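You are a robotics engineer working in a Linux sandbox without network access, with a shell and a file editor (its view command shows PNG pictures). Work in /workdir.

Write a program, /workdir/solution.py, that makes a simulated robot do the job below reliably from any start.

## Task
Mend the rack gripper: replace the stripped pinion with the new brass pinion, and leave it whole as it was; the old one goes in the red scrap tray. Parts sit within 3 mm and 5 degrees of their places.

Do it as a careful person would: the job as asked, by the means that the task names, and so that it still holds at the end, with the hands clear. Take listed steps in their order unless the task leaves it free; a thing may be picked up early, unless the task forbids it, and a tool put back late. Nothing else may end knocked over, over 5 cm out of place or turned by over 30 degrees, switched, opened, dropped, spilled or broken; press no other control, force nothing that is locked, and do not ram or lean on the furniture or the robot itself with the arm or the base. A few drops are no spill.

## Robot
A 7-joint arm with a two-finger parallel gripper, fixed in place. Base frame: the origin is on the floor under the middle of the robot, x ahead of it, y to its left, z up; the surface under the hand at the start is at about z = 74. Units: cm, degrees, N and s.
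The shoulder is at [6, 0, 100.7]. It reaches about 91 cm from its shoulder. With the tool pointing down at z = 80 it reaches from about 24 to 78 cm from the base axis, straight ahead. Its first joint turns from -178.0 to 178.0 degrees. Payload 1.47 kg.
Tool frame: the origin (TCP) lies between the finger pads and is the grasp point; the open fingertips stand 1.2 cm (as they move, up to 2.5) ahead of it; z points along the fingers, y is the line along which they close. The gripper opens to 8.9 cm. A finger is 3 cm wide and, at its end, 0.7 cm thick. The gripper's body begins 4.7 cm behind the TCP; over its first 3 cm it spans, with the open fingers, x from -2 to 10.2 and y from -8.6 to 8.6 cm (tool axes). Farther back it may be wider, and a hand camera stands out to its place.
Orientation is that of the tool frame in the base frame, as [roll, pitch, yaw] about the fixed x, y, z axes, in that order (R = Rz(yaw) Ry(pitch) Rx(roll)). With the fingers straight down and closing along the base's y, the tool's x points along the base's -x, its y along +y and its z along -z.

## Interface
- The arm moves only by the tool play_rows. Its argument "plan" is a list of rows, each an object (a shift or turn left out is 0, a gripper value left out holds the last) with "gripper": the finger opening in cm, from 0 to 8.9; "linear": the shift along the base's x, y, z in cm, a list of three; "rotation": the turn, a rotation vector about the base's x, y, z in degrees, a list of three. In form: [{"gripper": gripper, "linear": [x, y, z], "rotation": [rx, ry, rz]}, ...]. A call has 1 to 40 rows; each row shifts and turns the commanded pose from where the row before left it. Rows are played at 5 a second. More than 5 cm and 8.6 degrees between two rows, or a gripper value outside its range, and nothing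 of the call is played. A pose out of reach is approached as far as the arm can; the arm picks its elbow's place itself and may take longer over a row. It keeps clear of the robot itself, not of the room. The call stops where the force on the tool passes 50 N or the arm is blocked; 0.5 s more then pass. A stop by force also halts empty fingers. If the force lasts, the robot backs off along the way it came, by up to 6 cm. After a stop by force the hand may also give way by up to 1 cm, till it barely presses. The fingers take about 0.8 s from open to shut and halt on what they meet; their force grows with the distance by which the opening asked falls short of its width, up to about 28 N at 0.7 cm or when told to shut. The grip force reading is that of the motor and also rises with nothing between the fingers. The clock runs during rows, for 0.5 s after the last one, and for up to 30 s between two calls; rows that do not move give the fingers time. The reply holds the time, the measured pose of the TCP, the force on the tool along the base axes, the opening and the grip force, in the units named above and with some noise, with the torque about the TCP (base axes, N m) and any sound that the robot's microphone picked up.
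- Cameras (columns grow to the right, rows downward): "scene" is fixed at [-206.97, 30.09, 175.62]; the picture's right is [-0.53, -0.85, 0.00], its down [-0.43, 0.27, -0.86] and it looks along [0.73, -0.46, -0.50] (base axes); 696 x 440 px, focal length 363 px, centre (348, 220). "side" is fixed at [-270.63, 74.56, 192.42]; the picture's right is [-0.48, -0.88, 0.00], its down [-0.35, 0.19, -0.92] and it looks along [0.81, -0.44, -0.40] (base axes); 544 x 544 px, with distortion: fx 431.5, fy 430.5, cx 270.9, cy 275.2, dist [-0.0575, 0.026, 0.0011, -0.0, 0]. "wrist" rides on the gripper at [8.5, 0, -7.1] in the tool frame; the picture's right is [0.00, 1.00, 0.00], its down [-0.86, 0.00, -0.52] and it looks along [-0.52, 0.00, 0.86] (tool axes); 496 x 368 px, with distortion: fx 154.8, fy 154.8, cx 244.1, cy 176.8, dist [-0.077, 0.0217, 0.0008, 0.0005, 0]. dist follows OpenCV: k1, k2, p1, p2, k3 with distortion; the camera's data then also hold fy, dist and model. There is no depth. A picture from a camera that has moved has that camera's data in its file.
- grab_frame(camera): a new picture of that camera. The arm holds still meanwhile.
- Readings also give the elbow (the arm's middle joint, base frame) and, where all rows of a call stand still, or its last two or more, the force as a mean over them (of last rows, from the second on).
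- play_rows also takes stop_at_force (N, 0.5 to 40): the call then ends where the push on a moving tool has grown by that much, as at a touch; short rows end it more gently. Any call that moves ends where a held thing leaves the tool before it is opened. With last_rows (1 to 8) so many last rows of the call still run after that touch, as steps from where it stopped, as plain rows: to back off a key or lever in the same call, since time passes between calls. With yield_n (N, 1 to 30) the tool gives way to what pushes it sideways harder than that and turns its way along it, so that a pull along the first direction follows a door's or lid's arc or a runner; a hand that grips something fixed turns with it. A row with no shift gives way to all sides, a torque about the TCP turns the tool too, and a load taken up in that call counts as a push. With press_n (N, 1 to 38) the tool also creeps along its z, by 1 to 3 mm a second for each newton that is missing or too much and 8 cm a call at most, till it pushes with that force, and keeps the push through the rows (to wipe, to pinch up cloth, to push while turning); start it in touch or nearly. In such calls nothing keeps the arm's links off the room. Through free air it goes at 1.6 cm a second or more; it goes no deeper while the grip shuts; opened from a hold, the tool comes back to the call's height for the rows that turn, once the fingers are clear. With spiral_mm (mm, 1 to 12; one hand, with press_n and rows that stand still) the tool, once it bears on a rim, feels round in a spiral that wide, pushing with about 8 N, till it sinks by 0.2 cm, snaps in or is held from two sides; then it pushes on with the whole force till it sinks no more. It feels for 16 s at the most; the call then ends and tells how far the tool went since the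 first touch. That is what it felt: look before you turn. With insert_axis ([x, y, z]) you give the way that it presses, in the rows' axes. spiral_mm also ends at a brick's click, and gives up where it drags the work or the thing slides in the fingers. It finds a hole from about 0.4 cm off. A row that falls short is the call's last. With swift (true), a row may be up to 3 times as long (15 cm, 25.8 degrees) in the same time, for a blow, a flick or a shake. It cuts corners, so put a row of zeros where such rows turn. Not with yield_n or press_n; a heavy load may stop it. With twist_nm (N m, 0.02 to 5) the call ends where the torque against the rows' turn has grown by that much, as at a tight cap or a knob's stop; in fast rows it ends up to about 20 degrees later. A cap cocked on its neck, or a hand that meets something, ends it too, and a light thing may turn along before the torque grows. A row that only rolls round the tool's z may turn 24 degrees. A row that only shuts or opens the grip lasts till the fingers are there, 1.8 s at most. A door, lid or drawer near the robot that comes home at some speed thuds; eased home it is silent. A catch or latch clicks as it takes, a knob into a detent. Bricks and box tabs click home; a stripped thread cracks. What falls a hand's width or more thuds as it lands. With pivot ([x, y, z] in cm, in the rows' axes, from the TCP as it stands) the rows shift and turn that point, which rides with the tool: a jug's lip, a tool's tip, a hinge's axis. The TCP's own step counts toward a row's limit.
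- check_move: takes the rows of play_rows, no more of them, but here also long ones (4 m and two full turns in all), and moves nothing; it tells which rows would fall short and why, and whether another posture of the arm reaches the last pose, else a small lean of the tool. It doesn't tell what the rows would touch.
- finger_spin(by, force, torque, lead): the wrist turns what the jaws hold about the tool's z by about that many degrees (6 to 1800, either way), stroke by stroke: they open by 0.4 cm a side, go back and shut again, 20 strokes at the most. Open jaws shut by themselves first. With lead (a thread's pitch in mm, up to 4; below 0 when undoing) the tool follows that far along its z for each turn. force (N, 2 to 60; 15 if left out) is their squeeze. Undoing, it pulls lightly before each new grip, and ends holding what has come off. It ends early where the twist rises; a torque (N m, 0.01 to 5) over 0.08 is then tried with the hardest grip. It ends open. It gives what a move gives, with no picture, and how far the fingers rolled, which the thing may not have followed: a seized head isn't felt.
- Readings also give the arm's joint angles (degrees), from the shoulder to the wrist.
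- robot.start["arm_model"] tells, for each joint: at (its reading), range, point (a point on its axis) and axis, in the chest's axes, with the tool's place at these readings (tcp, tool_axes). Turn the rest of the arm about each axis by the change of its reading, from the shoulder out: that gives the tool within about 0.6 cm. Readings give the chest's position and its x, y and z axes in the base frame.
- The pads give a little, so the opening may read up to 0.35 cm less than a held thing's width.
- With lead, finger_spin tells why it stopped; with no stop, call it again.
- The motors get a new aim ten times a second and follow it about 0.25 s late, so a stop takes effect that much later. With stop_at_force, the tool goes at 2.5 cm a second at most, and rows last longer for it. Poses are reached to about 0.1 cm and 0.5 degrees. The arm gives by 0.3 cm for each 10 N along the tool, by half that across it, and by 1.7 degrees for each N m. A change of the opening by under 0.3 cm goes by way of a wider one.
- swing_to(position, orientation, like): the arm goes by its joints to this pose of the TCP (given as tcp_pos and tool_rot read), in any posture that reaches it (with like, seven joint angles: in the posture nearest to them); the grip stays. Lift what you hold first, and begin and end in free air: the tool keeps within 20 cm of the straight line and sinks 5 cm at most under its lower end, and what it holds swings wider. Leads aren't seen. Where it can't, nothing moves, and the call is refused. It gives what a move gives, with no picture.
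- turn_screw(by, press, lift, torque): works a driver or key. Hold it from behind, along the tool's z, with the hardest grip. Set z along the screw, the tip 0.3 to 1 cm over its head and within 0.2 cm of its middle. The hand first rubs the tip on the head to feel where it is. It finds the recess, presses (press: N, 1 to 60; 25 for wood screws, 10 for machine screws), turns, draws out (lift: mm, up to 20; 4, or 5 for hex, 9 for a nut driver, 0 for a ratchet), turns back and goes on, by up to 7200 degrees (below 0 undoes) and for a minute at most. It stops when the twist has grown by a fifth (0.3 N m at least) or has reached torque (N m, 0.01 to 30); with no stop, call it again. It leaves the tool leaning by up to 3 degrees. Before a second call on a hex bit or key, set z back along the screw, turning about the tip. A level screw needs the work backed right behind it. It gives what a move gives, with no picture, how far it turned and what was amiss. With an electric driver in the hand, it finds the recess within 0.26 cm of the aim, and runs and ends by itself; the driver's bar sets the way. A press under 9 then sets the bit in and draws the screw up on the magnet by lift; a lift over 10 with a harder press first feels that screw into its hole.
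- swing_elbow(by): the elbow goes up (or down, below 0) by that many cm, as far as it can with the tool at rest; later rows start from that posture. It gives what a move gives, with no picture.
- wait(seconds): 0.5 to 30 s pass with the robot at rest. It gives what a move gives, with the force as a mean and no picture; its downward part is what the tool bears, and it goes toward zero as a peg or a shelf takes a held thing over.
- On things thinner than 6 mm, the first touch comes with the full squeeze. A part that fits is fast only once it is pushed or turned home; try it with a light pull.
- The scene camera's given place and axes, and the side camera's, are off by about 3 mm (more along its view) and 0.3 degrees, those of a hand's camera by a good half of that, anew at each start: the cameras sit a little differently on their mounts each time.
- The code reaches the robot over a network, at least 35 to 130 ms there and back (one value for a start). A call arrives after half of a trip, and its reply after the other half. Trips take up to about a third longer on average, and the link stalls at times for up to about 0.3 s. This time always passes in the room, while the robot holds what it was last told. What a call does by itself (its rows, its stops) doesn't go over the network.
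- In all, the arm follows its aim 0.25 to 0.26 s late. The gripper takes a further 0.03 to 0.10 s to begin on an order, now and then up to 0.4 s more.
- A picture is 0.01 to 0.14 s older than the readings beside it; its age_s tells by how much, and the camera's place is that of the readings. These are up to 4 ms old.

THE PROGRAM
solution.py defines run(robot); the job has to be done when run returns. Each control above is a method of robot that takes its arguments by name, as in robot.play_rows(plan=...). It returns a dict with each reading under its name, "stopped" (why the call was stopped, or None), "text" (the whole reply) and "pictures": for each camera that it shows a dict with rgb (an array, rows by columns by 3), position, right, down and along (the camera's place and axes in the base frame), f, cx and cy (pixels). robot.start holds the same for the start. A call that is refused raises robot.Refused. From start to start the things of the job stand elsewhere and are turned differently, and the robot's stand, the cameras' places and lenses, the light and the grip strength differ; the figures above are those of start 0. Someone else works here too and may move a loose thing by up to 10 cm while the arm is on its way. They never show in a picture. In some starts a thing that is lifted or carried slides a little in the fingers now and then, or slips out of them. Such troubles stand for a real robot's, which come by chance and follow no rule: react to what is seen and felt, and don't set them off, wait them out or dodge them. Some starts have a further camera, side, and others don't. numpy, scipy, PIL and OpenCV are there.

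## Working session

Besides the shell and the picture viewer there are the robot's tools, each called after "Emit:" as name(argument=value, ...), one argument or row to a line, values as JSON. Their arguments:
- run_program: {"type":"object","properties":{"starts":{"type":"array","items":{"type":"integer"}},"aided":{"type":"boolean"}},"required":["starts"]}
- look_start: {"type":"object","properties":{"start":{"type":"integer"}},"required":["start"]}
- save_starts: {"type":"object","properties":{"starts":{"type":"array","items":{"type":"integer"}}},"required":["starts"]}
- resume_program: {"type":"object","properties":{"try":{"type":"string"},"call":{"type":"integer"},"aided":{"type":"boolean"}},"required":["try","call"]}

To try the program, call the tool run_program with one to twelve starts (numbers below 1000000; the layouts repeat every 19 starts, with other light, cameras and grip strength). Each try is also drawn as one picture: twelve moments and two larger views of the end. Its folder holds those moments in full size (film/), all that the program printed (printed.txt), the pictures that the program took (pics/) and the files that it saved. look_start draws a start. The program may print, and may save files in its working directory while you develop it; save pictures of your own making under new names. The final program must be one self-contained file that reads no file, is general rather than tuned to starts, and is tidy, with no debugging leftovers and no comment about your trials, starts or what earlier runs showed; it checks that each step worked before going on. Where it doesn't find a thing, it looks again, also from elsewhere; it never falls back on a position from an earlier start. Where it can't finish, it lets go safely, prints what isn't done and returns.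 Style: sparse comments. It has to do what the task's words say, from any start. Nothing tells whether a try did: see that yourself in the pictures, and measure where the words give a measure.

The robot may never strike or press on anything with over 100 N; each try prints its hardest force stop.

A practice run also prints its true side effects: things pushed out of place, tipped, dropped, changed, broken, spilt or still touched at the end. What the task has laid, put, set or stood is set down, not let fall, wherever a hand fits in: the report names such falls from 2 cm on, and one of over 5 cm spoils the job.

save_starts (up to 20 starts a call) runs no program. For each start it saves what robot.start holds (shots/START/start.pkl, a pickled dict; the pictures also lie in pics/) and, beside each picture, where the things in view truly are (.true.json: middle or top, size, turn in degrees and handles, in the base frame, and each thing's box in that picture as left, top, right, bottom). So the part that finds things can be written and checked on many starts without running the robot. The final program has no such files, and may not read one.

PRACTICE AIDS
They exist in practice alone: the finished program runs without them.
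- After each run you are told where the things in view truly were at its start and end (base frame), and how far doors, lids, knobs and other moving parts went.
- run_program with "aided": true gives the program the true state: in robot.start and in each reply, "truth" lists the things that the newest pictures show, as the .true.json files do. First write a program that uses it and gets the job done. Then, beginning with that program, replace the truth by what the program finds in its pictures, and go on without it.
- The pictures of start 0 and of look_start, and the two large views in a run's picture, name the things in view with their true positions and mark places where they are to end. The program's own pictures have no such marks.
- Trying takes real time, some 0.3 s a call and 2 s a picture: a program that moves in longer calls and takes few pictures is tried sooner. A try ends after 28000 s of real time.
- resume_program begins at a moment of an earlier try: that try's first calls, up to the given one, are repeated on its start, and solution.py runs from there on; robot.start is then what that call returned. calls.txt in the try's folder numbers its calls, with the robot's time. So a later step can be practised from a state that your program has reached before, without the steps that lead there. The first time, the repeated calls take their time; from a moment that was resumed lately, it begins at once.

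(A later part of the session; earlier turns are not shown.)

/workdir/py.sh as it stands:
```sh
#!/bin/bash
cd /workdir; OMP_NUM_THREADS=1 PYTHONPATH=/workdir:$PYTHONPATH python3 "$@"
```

View /workdir/tmp/a.png

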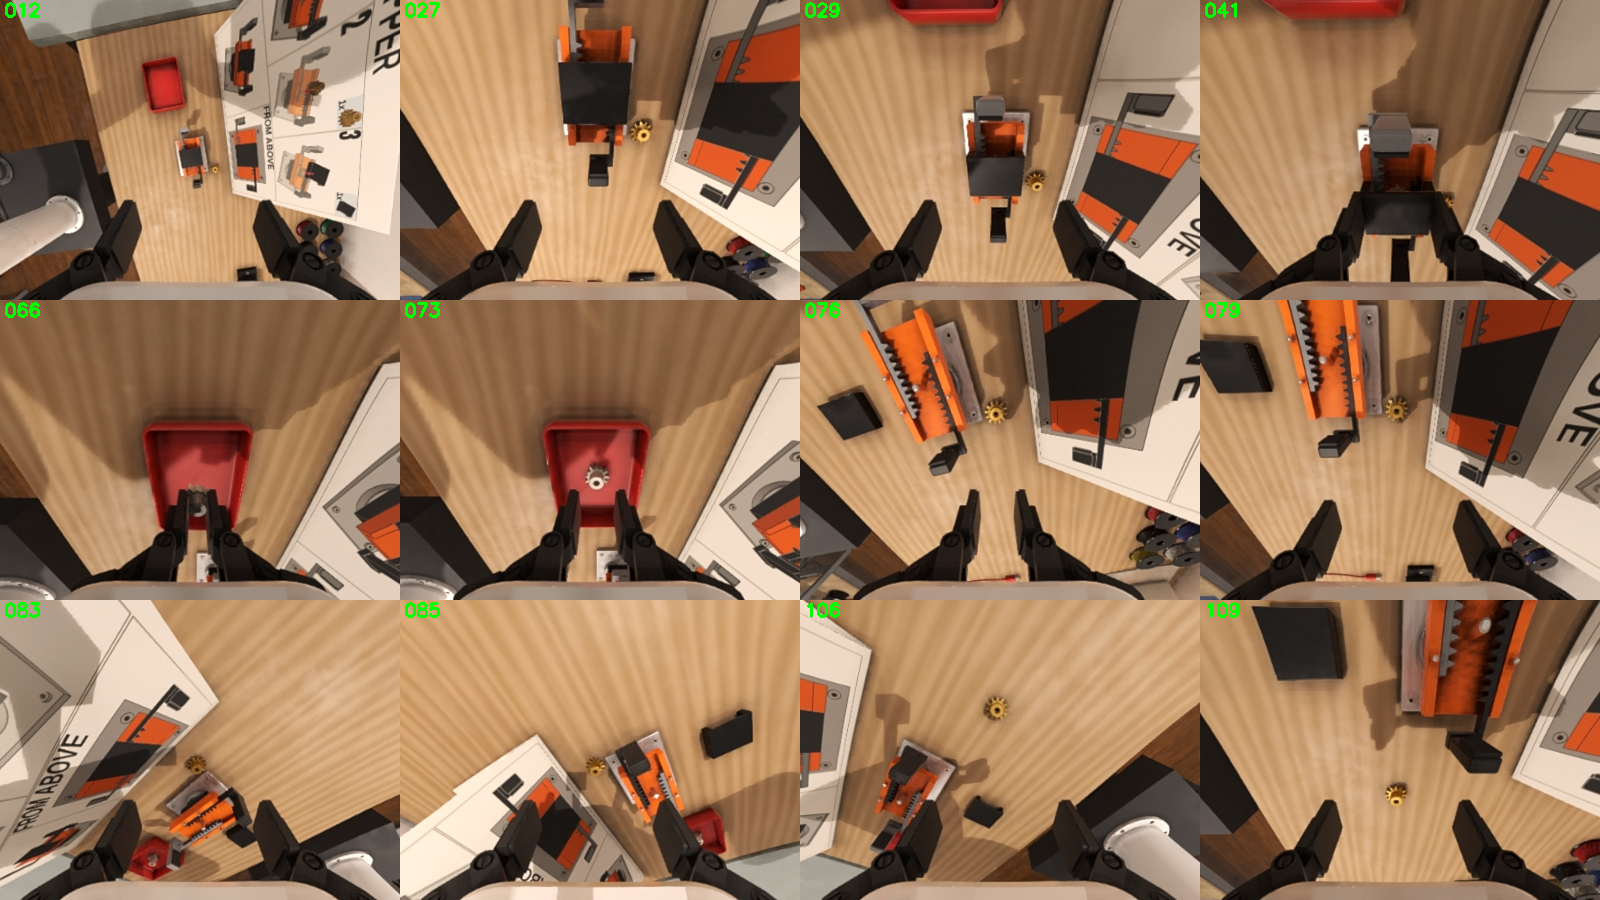

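Emit:
run_program(
  starts=[1122,1223,1324,1425,1526,1627,1728,1829,1930,2031,2132,2233],
  aided=false,
)

```text
start 1122: the program ran to its end; ended at 154 s after 103 calls; force stops 0; side effects: none; picture: runs/033_start1122/film.png
truly, at the start (base frame, cm): brass pinion middle [35.9, 40.1, 75.0], turned -104.0 degrees; gear cover middle [30.3, 52.9, 80.3], turned -45.0 degrees; red scrap tray top [14.0, 63.5, 74.4], turned -45.0 degrees; black gripper jaw middle [34.4, 49.7, 80.4], slid to 0.0 (shut 0.0, open 2.0); red lead middle [55.6, 11.8, 74.3]; red plug middle [61.2, 21.1, 74.6], turned -45.0 degrees; grey gripper jaw middle [26.1, 56.1, 80.4], slid to 0.0 (shut 0.0, open 2.0); red plug middle [64.9, 17.4, 74.6], turned -45.0 degrees
truly, at the end (base frame, cm): gear cover middle [30.3, 52.9, 80.3], turned -45.0 degrees; stripped pinion middle [14.2, 63.4, 75.4], turned -30.0 degrees; red scrap tray top [14.0, 63.5, 74.4], turned -45.0 degrees; grey gripper jaw middle [26.1, 56.1, 80.4], slid to 0.0 (shut 0.0, open 2.0); black gripper jaw middle [34.4, 49.7, 80.4], slid to 0.0 (shut 0.0, open 2.0); red scrap tray middle [14.0, 63.5, 75.4], turned -45.0 degrees; gripper leaflet middle [46.5, 79.0, 87.3], turned -56.0 degrees
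truly, parts that move: black gripper jaw slides from 0 (shut) to 20 (open) mm: 0 at the start, 0 to 0 on the way, 0 at the end; grey gripper jaw slides from 0 (shut) to 20 (open) mm: 0 at the start, 0 to 0 on the way, 0 at the end
Done: the brass pinion is fitted, the cover is back on and the stripped pinion is in the tray.

start 1223: the program ran to its end; ended at 222 s after 142 calls; force stops 0; side effects: none; picture: runs/033_start1223/film.png
truly, at the start (base frame, cm): brass pinion middle [19.8, 50.7, 75.0], turned -88.0 degrees; gear cover middle [30.3, 60.0, 80.3], turned -45.0 degrees; red scrap tray top [14.0, 70.6, 74.4], turned -45.0 degrees; black gripper jaw middle [34.4, 56.8, 80.4], slid to 0.0 (shut 0.0, open 2.0); grey gripper jaw middle [26.1, 63.1, 80.4], slid to 0.0 (shut 0.0, open 2.0)
truly, at the end (base frame, cm): brass pinion middle [30.3, 59.9, 79.6], turned -167.0 degrees; gear cover middle [30.3, 60.0, 80.3], turned -45.0 degrees; stripped pinion middle [14.9, 68.3, 75.4], turned -91.0 degrees; red scrap tray top [14.0, 70.6, 74.4], turned -45.0 degrees; black gripper jaw middle [34.4, 56.8, 80.4], slid to -0.0 (shut 0.0, open 2.0); grey gripper jaw middle [26.1, 63.1, 80.4], slid to -0.0 (shut 0.0, open 2.0); red scrap tray middle [14.0, 70.6, 75.4], turned -45.0 degrees; gripper leaflet middle [41.2, 83.6, 87.3], turned -30.0 degrees
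truly, parts that move: black gripper jaw slides from 0 (shut) to 20 (open) mm: 0 at the start, 0 to 0 on the way, -0 at the end; grey gripper jaw slides from 0 (shut) to 20 (open) mm: 0 at the start, 0 to 0 on the way, -0 at the end
Trying to fit the brass pinion: the brass pinion slipped out of the fingers.
Done: the brass pinion is fitted, the cover is back on and the stripped pinion is in the tray.

start 1324: the program ran to its end; ended at 147 s after 104 calls; force stops 0; side effects: none; picture: runs/033_start1324/film.png
truly, at the start (base frame, cm): brass pinion middle [35.7, 43.4, 75.0], turned -84.0 degrees; gear cover middle [19.7, 56.4, 80.3], turned -45.0 degrees; red scrap tray top [14.7, 44.5, 74.4], turned -29.0 degrees; red scrap tray middle [14.7, 44.5, 75.4], turned -29.0 degrees; grey gripper jaw middle [15.5, 59.6, 80.4], slid to 0.0 (shut 0.0, open 2.0); black gripper jaw middle [23.8, 53.3, 80.4], slid to 0.0 (shut 0.0, open 2.0)
truly, at the end (base frame, cm): brass pinion middle [19.6, 56.5, 79.6], turned -165.0 degrees; gear cover middle [19.7, 56.4, 80.3], turned -45.0 degrees; stripped pinion middle [14.7, 44.6, 75.4], turned -45.0 degrees; red scrap tray top [14.7, 44.5, 74.4], turned -29.0 degrees; black gripper jaw middle [23.8, 53.3, 80.4], slid to 0.0 (shut 0.0, open 2.0); grey gripper jaw middle [15.5, 59.6, 80.4], slid to 0.0 (shut 0.0, open 2.0); gripper leaflet middle [30.9, 75.8, 87.3], turned -37.0 degrees; red scrap tray middle [14.7, 44.5, 75.4], turned -29.0 degrees
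truly, parts that move: grey gripper jaw slides from 0 (shut) to 20 (open) mm: 0 at the start, 0 to 0 on the way, 0 at the end; black gripper jaw slides from 0 (shut) to 20 (open) mm: 0 at the start, 0 to 0 on the way, 0 at the end
Done: the brass pinion is fitted, the cover is back on and the stripped pinion is in the tray.

start 1425: the program ran to its end; ended at 146 s after 100 calls; force stops 0; side effects: none; picture: runs/033_start1425/film.png
truly, at the start (base frame, cm): brass pinion middle [31.4, 53.2, 75.0], turned 78.0 degrees; gear cover middle [37.3, 45.8, 80.3], turned -45.0 degrees; red scrap tray top [21.1, 56.4, 74.4], turned -45.0 degrees; black gripper jaw middle [41.5, 42.6, 80.4], slid to 0.0 (shut 0.0, open 2.0); grey gripper jaw middle [33.2, 49.0, 80.4], slid to 0.0 (shut 0.0, open 2.0); gripper leaflet middle [50.3, 59.2, 87.3], turned -45.0 degrees; red plug middle [68.3, 14.0, 74.6], turned -45.0 degrees; red scrap tray middle [21.1, 56.4, 75.4], turned -45.0 degrees; red lead middle [62.7, 4.7, 74.3]
truly, at the end (base frame, cm): gear cover middle [37.3, 45.8, 80.3], turned -45.0 degrees; stripped pinion middle [21.1, 56.4, 75.4], turned -30.0 degrees; red scrap tray top [21.1, 56.4, 74.4], turned -45.0 degrees; black gripper jaw middle [41.5, 42.6, 80.4], slid to 0.0 (shut 0.0, open 2.0); grey gripper jaw middle [33.2, 49.0, 80.4], slid to 0.0 (shut 0.0, open 2.0); gripper leaflet middle [50.3, 59.2, 87.3], turned -45.0 degrees; red scrap tray middle [21.1, 56.4, 75.4], turned -45.0 degrees
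truly, parts that move: black gripper jaw slides from 0 (shut) to 20 (open) mm: 0 at the start, 0 to 0 on the way, 0 at the end; grey gripper jaw slides from 0 (shut) to 20 (open) mm: 0 at the start, 0 to 0 on the way, 0 at the end
Done: the brass pinion is fitted, the cover is back on and the stripped pinion is in the tray.

start 1526: the program ran to its end; ended at 348 s after 200 calls; force stops 0; side effects: none; picture: runs/033_start1526/film.png
truly, at the start (base frame, cm): brass pinion middle [32.5, 40.1, 75.0], turned 14.0 degrees; gear cover middle [26.7, 49.4, 80.3], turned -45.0 degrees; red scrap tray top [10.5, 60.0, 74.4], turned -45.0 degrees; grey gripper jaw middle [22.6, 52.5, 80.4], slid to 0.0 (shut 0.0, open 2.0); red scrap tray middle [10.5, 60.0, 75.4], turned -45.0 degrees; black gripper jaw middle [30.9, 46.2, 80.4], slid to 0.0 (shut 0.0, open 2.0)
truly, at the end (base frame, cm): gear cover middle [26.7, 49.4, 80.3], turned -44.0 degrees; stripped pinion middle [10.4, 60.2, 75.4], turned -30.0 degrees; red scrap tray top [10.5, 60.0, 74.4], turned -45.0 degrees; black gripper jaw middle [30.9, 46.2, 80.4], slid to -0.0 (shut 0.0, open 2.0); grey gripper jaw middle [22.6, 52.5, 80.4], slid to -0.0 (shut 0.0, open 2.0); gripper leaflet middle [36.5, 65.1, 87.3], turned -40.0 degrees; red scrap tray middle [10.5, 60.0, 75.4], turned -45.0 degrees
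truly, parts that move: grey gripper jaw slides from 0 (shut) to 20 (open) mm: 0 at the start, 0 to 0 on the way, -0 at the end; black gripper jaw slides from 0 (shut) to 20 (open) mm: 0 at the start, 0 to 3 on the way, -0 at the end
Trying to fit the brass pinion: the brass pinion slipped out of the fingers.
Done: the brass pinion is fitted, the cover is back on and the stripped pinion is in the tray.

start 1627: the program ran to its end; ended at 148 s after 108 calls; force stops 0; side effects: none; picture: runs/033_start1627/film.png
truly, at the start (base frame, cm): brass pinion middle [25.6, 49.9, 75.0], turned -175.0 degrees; gear cover middle [26.7, 63.5, 80.3], turned -45.0 degrees; red scrap tray top [10.5, 74.1, 74.4], turned -45.0 degrees; red lead middle [52.1, 22.4, 74.3]; red plug middle [57.7, 31.7, 74.6], turned -45.0 degrees; red plug middle [61.4, 28.0, 74.6], turned -45.0 degrees; white plug middle [64.8, 24.6, 74.6], turned -45.0 degrees; black gripper jaw middle [30.9, 60.3, 80.4], slid to 0.0 (shut 0.0, open 2.0)
truly, at the end (base frame, cm): gear cover middle [26.7, 63.5, 80.3], turned -45.0 degrees; stripped pinion middle [10.4, 74.1, 75.4], turned -15.0 degrees; red scrap tray top [10.5, 74.1, 74.4], turned -45.0 degrees; black gripper jaw middle [30.9, 60.3, 80.4], slid to 0.0 (shut 0.0, open 2.0); grey gripper jaw middle [22.6, 66.7, 80.4], slid to 0.0 (shut 0.0, open 2.0); red scrap tray middle [10.5, 74.1, 75.4], turned -45.0 degrees; gripper leaflet middle [39.0, 91.4, 87.3], turned -38.0 degrees
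truly, parts that move: black gripper jaw slides from 0 (shut) to 20 (open) mm: 0 at the start, 0 to 0 on the way, 0 at the end; grey gripper jaw slides from 0 (shut) to 20 (open) mm: 0 at the start, 0 to 0 on the way, 0 at the end
Done: the brass pinion is fitted, the cover is back on and the stripped pinion is in the tray.

start 1728: the program ran to its end; ended at 147 s after 104 calls; force stops 0; side effects: none; picture: runs/033_start1728/film.png
truly, at the start (base frame, cm): brass pinion middle [8.5, 50.9, 75.0], turned 49.0 degrees; gear cover middle [23.2, 60.0, 80.3], turned -45.0 degrees; red scrap tray top [6.9, 70.6, 74.4], turned -45.0 degrees
truly, at the end (base frame, cm): gear cover middle [23.2, 60.0, 80.3], turned -45.0 degrees; stripped pinion middle [8.0, 68.3, 75.4], turned -75.0 degrees; red scrap tray top [6.9, 70.6, 74.4], turned -45.0 degrees; black gripper jaw middle [27.3, 56.8, 80.4], slid to -0.0 (shut 0.0, open 2.0); grey gripper jaw middle [19.0, 63.1, 80.4], slid to -0.0 (shut 0.0, open 2.0); red scrap tray middle [6.9, 70.6, 75.4], turned -45.0 degrees; gripper leaflet middle [37.4, 86.3, 87.3], turned -54.0 degrees
truly, parts that move: grey gripper jaw slides from 0 (shut) to 20 (open) mm: 0 at the start, 0 to 0 on the way, -0 at the end; black gripper jaw slides from 0 (shut) to 20 (open) mm: 0 at the start, 0 to 0 on the way, -0 at the end
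Done: the brass pinion is fitted, the cover is back on and the stripped pinion is in the tray.

start 1829: the program ran to its end; ended at 145 s after 104 calls; force stops 0; side effects: none; picture: runs/033_start1829/film.png
truly, at the start (base frame, cm): brass pinion middle [36.6, 41.9, 75.0], turned -154.0 degrees; gear cover middle [26.7, 49.4, 80.3], turned -45.0 degrees; red scrap tray top [10.5, 60.0, 74.4], turned -45.0 degrees; grey gripper jaw middle [22.6, 52.5, 80.4], slid to 0.0 (shut 0.0, open 2.0); black gripper jaw middle [30.9, 46.2, 80.4], slid to 0.0 (shut 0.0, open 2.0); red scrap tray middle [10.5, 60.0, 75.4], turned -45.0 degrees
truly, at the end (base frame, cm): brass pinion middle [26.7, 49.3, 79.6], turned -45.0 degrees; gear cover middle [26.7, 49.4, 80.3], turned -45.0 degrees; stripped pinion middle [10.3, 60.0, 75.4], turned -30.0 degrees; red scrap tray top [10.5, 60.0, 74.4], turned -45.0 degrees; black gripper jaw middle [30.9, 46.2, 80.4], slid to 0.01 (shut 0.0, open 2.0); grey gripper jaw middle [22.6, 52.5, 80.4], slid to 0.0 (shut 0.0, open 2.0); gripper leaflet middle [36.1, 74.0, 87.3], turned -38.0 degrees; red scrap tray middle [10.5, 60.0, 75.4], turned -45.0 degrees
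truly, parts that move: grey gripper jaw slides from 0 (shut) to 20 (open) mm: 0 at the start, 0 to 0 on the way, 0 at the end; black gripper jaw slides from 0 (shut) to 20 (open) mm: 0 at the start, 0 to 0.1 on the way, 0.1 at the end
Done: the brass pinion is fitted, the cover is back on and the stripped pinion is in the tray.

start 1930: the program ran to its end; ended at 143 s after 97 calls; force stops 0; side effects: none; picture: runs/033_start1930/film.png
truly, at the start (base frame, cm): brass pinion middle [32.1, 45.5, 75.0], turned -170.0 degrees; gear cover middle [40.9, 49.4, 80.3], turned -45.0 degrees; red scrap tray top [24.6, 60.0, 74.4], turned -45.0 degrees; grey gripper jaw middle [36.7, 52.5, 80.4], slid to 0.0 (shut 0.0, open 2.0); red scrap tray middle [24.6, 60.0, 75.4], turned -45.0 degrees; black gripper jaw middle [45.0, 46.2, 80.4], slid to 0.0 (shut 0.0, open 2.0)
truly, at the end (base frame, cm): gear cover middle [40.9, 49.4, 80.3], turned -45.0 degrees; stripped pinion middle [24.4, 60.0, 75.4], turned -31.0 degrees; red scrap tray top [24.6, 60.0, 74.4], turned -45.0 degrees; grey gripper jaw middle [36.7, 52.5, 80.4], slid to 0.0 (shut 0.0, open 2.0); black gripper jaw middle [45.0, 46.2, 80.4], slid to 0.0 (shut 0.0, open 2.0); gripper leaflet middle [51.7, 70.4, 87.3], turned -59.0 degrees; red scrap tray middle [24.6, 60.0, 75.4], turned -45.0 degrees
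truly, parts that move: grey gripper jaw slides from 0 (shut) to 20 (open) mm: 0 at the start, 0 to 0 on the way, 0 at the end; black gripper jaw slides from 0 (shut) to 20 (open) mm: 0 at the start, 0 to 0 on the way, 0 at the end
Trying to fit the brass pinion: the brass pinion has been moved.
Done: the brass pinion is fitted, the cover is back on and the stripped pinion is in the tray.

start 2031: the program ran to its end; ended at 193 s after 124 calls; force stops 0; side effects: none; picture: runs/033_start2031/film.png
truly, at the start (base frame, cm): brass pinion middle [50.9, 47.8, 75.0], turned 82.0 degrees; gear cover middle [37.3, 45.8, 80.3], turned -45.0 degrees; red scrap tray top [31.3, 36.1, 74.4], turned 165.0 degrees; red lead middle [62.7, 4.7, 74.3]; red plug middle [68.3, 14.0, 74.6], turned -45.0 degrees; red plug middle [72.0, 10.3, 74.6], turned -45.0 degrees; white plug middle [75.4, 6.9, 74.6], turned -45.0 degrees
truly, at the end (base frame, cm): gear cover middle [37.3, 45.8, 80.3], turned -45.0 degrees; stripped pinion middle [31.4, 36.0, 75.4], turned -45.0 degrees; red scrap tray top [31.3, 36.1, 74.4], turned 165.0 degrees; grey gripper jaw middle [33.2, 49.0, 80.4], slid to -0.0 (shut 0.0, open 2.0); black gripper jaw middle [41.5, 42.6, 80.4], slid to 0.0 (shut 0.0, open 2.0); red scrap tray middle [31.3, 36.1, 75.4], turned 165.0 degrees; gripper leaflet middle [56.0, 65.9, 87.3], turned -44.0 degrees
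truly, parts that move: black gripper jaw slides from 0 (shut) to 20 (open) mm: 0 at the start, 0 to 0 on the way, 0 at the end; grey gripper jaw slides from 0 (shut) to 20 (open) mm: 0 at the start, 0 to 0 on the way, -0 at the end
Trying to take the cover off: the cover slipped out of the fingers.
Trying to fit the brass pinion: the brass pinion slipped out of the fingers.
Done: the brass pinion is fitted, the cover is back on and the stripped pinion is in the tray.

start 2132: the program ran to its end; ended at 139 s after 95 calls; force stops 0; side effects: none; picture: runs/033_start2132/film.png
truly, at the start (base frame, cm): brass pinion middle [34.2, 40.0, 75.0], turned -104.0 degrees; gear cover middle [40.9, 49.4, 80.3], turned -45.0 degrees; red scrap tray top [24.6, 60.0, 74.4], turned -45.0 degrees; grey gripper jaw middle [36.7, 52.5, 80.4], slid to 0.0 (shut 0.0, open 2.0); black gripper jaw middle [45.0, 46.2, 80.4], slid to 0.0 (shut 0.0, open 2.0); red scrap tray middle [24.6, 60.0, 75.4], turned -45.0 degrees; gripper leaflet middle [53.9, 63.2, 87.3], turned -35.0 degrees
truly, at the end (base frame, cm): gear cover middle [40.9, 49.4, 80.3], turned -45.0 degrees; stripped pinion middle [24.3, 60.0, 75.4], turned -30.0 degrees; red scrap tray top [24.6, 60.0, 74.4], turned -45.0 degrees; black gripper jaw middle [45.0, 46.2, 80.4], slid to 0.0 (shut 0.0, open 2.0); grey gripper jaw middle [36.7, 52.5, 80.4], slid to 0.0 (shut 0.0, open 2.0); gripper leaflet middle [53.9, 63.2, 87.3], turned -35.0 degrees; red scrap tray middle [24.6, 60.0, 75.4], turned -45.0 degrees
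truly, parts that move: grey gripper jaw slides from 0 (shut) to 20 (open) mm: 0 at the start, 0 to 0 on the way, 0 at the end; black gripper jaw slides from 0 (shut) to 20 (open) mm: 0 at the start, 0 to 0 on the way, 0 at the end
Done: the brass pinion is fitted, the cover is back on and the stripped pinion is in the tray.

start 2233: the program ran to its end; ended at 136 s after 96 calls; force stops 0; side effects: none; picture: runs/033_start2233/film.png
truly, at the start (base frame, cm): brass pinion middle [21.1, 36.9, 75.0], turned -58.0 degrees; gear cover middle [30.3, 52.9, 80.3], turned -45.0 degrees; red scrap tray top [14.0, 63.5, 74.4], turned -45.0 degrees; black gripper jaw middle [34.4, 49.7, 80.4], slid to 0.0 (shut 0.0, open 2.0); grey gripper jaw middle [26.1, 56.1, 80.4], slid to 0.0 (shut 0.0, open 2.0); red scrap tray middle [14.0, 63.5, 75.4], turned -45.0 degrees
truly, at the end (base frame, cm): gear cover middle [30.3, 52.9, 80.3], turned -45.0 degrees; stripped pinion middle [13.9, 63.8, 75.4], turned -30.0 degrees; red scrap tray top [14.0, 63.5, 74.4], turned -45.0 degrees; black gripper jaw middle [34.4, 49.7, 80.4], slid to 0.0 (shut 0.0, open 2.0); grey gripper jaw middle [26.1, 56.1, 80.4], slid to 0.0 (shut 0.0, open 2.0); red scrap tray middle [14.0, 63.5, 75.4], turned -45.0 degrees; gripper leaflet middle [50.8, 75.2, 87.3], turned -52.0 degrees
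truly, parts that move: black gripper jaw slides from 0 (shut) to 20 (open) mm: 0 at the start, 0 to 0 on the way, 0 at the end; grey gripper jaw slides from 0 (shut) to 20 (open) mm: 0 at the start, 0 to 0 on the way, 0 at the end
Done: the brass pinion is fitted, the cover is back on and the stripped pinion is in the tray.
```

```bash
cd /workdir && ./py.sh chk.py 033_start1122:30.3,52.9 033_start1223:30.3,60 033_start1324:19.7,56.4 033_start1425:37.3,45.8 033_start1526:26.7,49.4 033_start1627:26.7,63.5 033_start1728:23.2,60 033_start1829:26.7,49.4 033_start1930:40.9,49.4 033_start2031:37.3,45.8 033_start2132:40.9,49.4 033_start2233:30.3,52.9 && python3 - <<'EOF'
import glob, numpy as np, cv2
from PIL import Image
fs=sorted(glob.glob('/workdir/runs/033_start1526/pics/*_wrist.png'))
print(len(fs))
sel=fs[15:35]
ts=[]
for f in sel:
    im=np.array(Image.open(f).convert('RGB'))[30:280,98:398].copy()
    cv2.putText(im,f.split('/')[-1][:3],(4,16),0,0.6,(0,255,0),2); ts.append(im)
while len(ts)%5: ts.append(ts[0]*0)
Image.fromarray(np.vstack([np.hstack(ts[i:i+5]) for i in range(0,len(ts),5)])).save('/workdir/tmp/b.png')
EOF
```

```text
39
```

View /workdir/tmp/a.png

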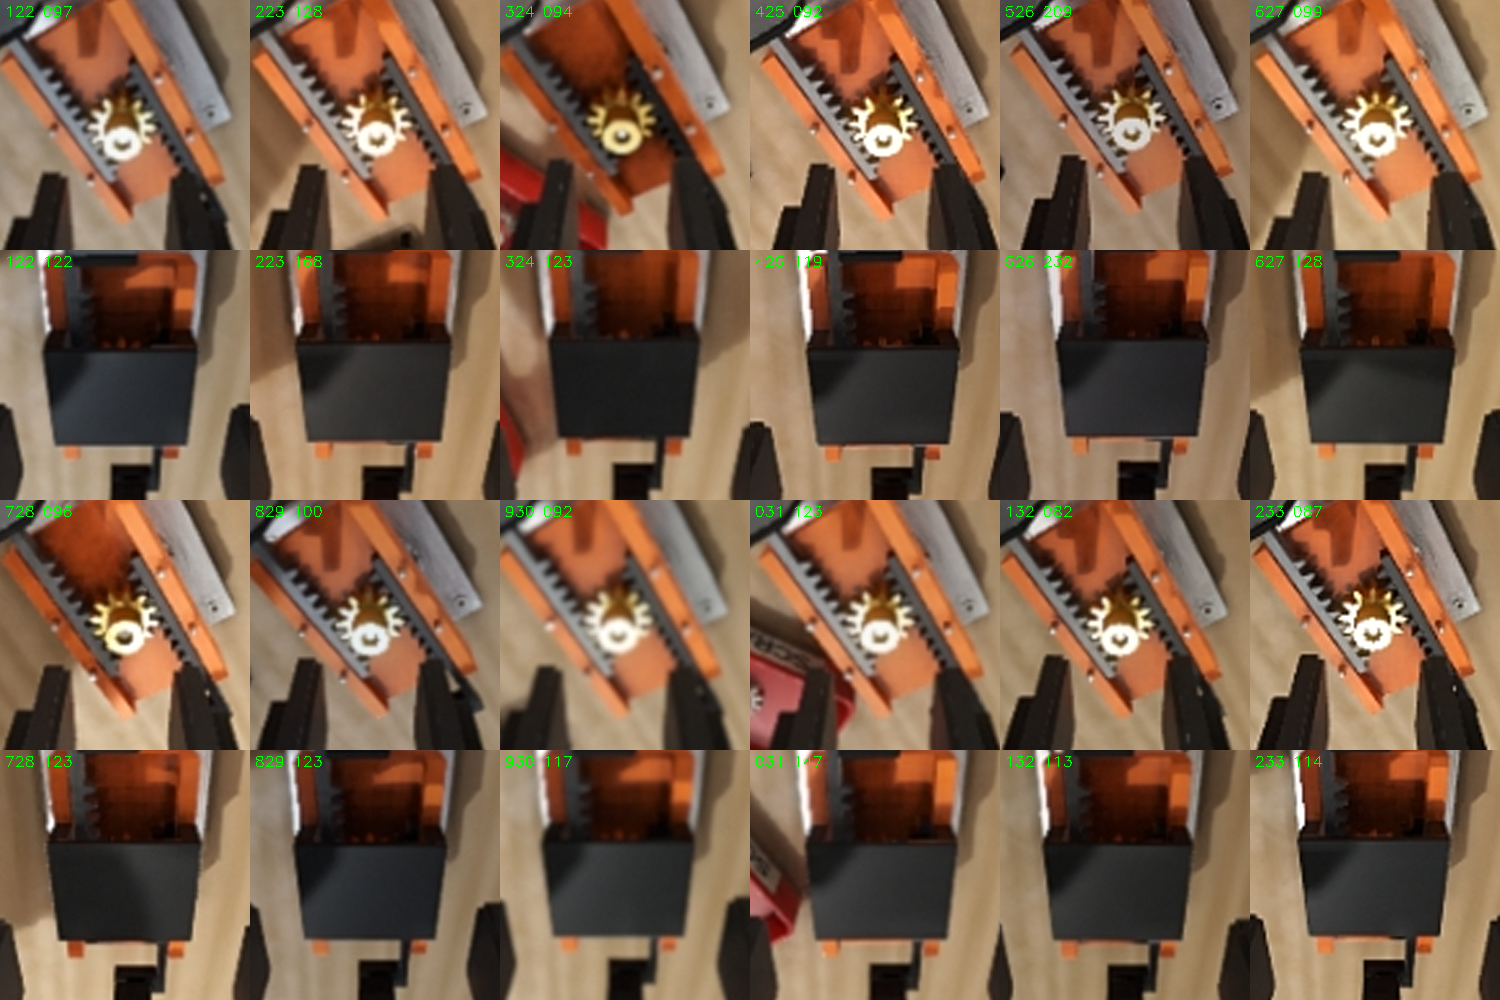

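View /workdir/tmp/b.png

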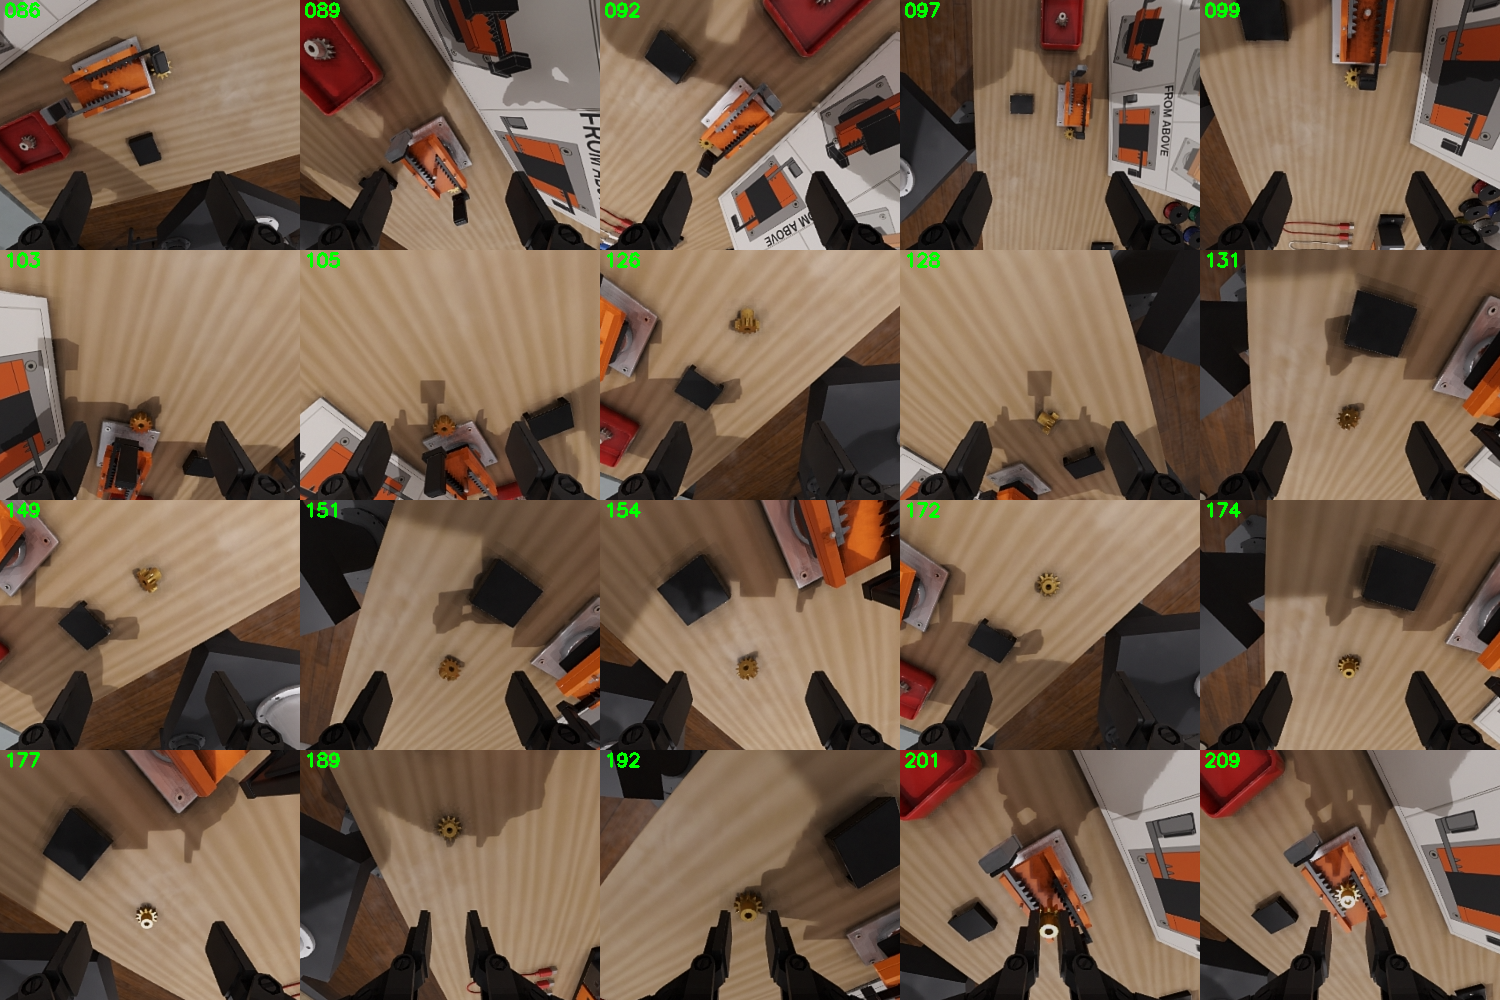

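```bash
cd /workdir && for r in 031_start100 032_start121 033_start2233; do cmp solution.py runs/$r/solution.py && echo same; done; grep -n -i -E "truth|pickle|open\(|_DROPS|_Spy|trial|debug|start [0-9]" solution.py; grep -n -E "^(import|from) " solution.py; wc -l solution.py; cat runs/03[123]_*/printed.txt | sort | uniq -c; grep -l slipped runs/03[123]_*/printed.txt | wc -l
```

```text
same
same
same
2:from collections import namedtuple
3:from itertools import product
5:import cv2
6:import numpy as np
7:from scipy import ndimage, signal
8:from scipy.spatial.transform import Rotation
1510 solution.py
     34 Done: the brass pinion is fitted, the cover is back on and the stripped pinion is in the tray.
      1 Trying to fit the brass pinion: the brass pinion does not stand free where it was.
      2 Trying to fit the brass pinion: the brass pinion has been moved.
      5 Trying to fit the brass pinion: the brass pinion slipped out of the fingers.
      1 Trying to put the cover back: the cover has been moved.
      2 Trying to put the cover back: the cover slipped out of the fingers.
      1 Trying to take the cover off: the cover slipped out of the fingers.
6
```

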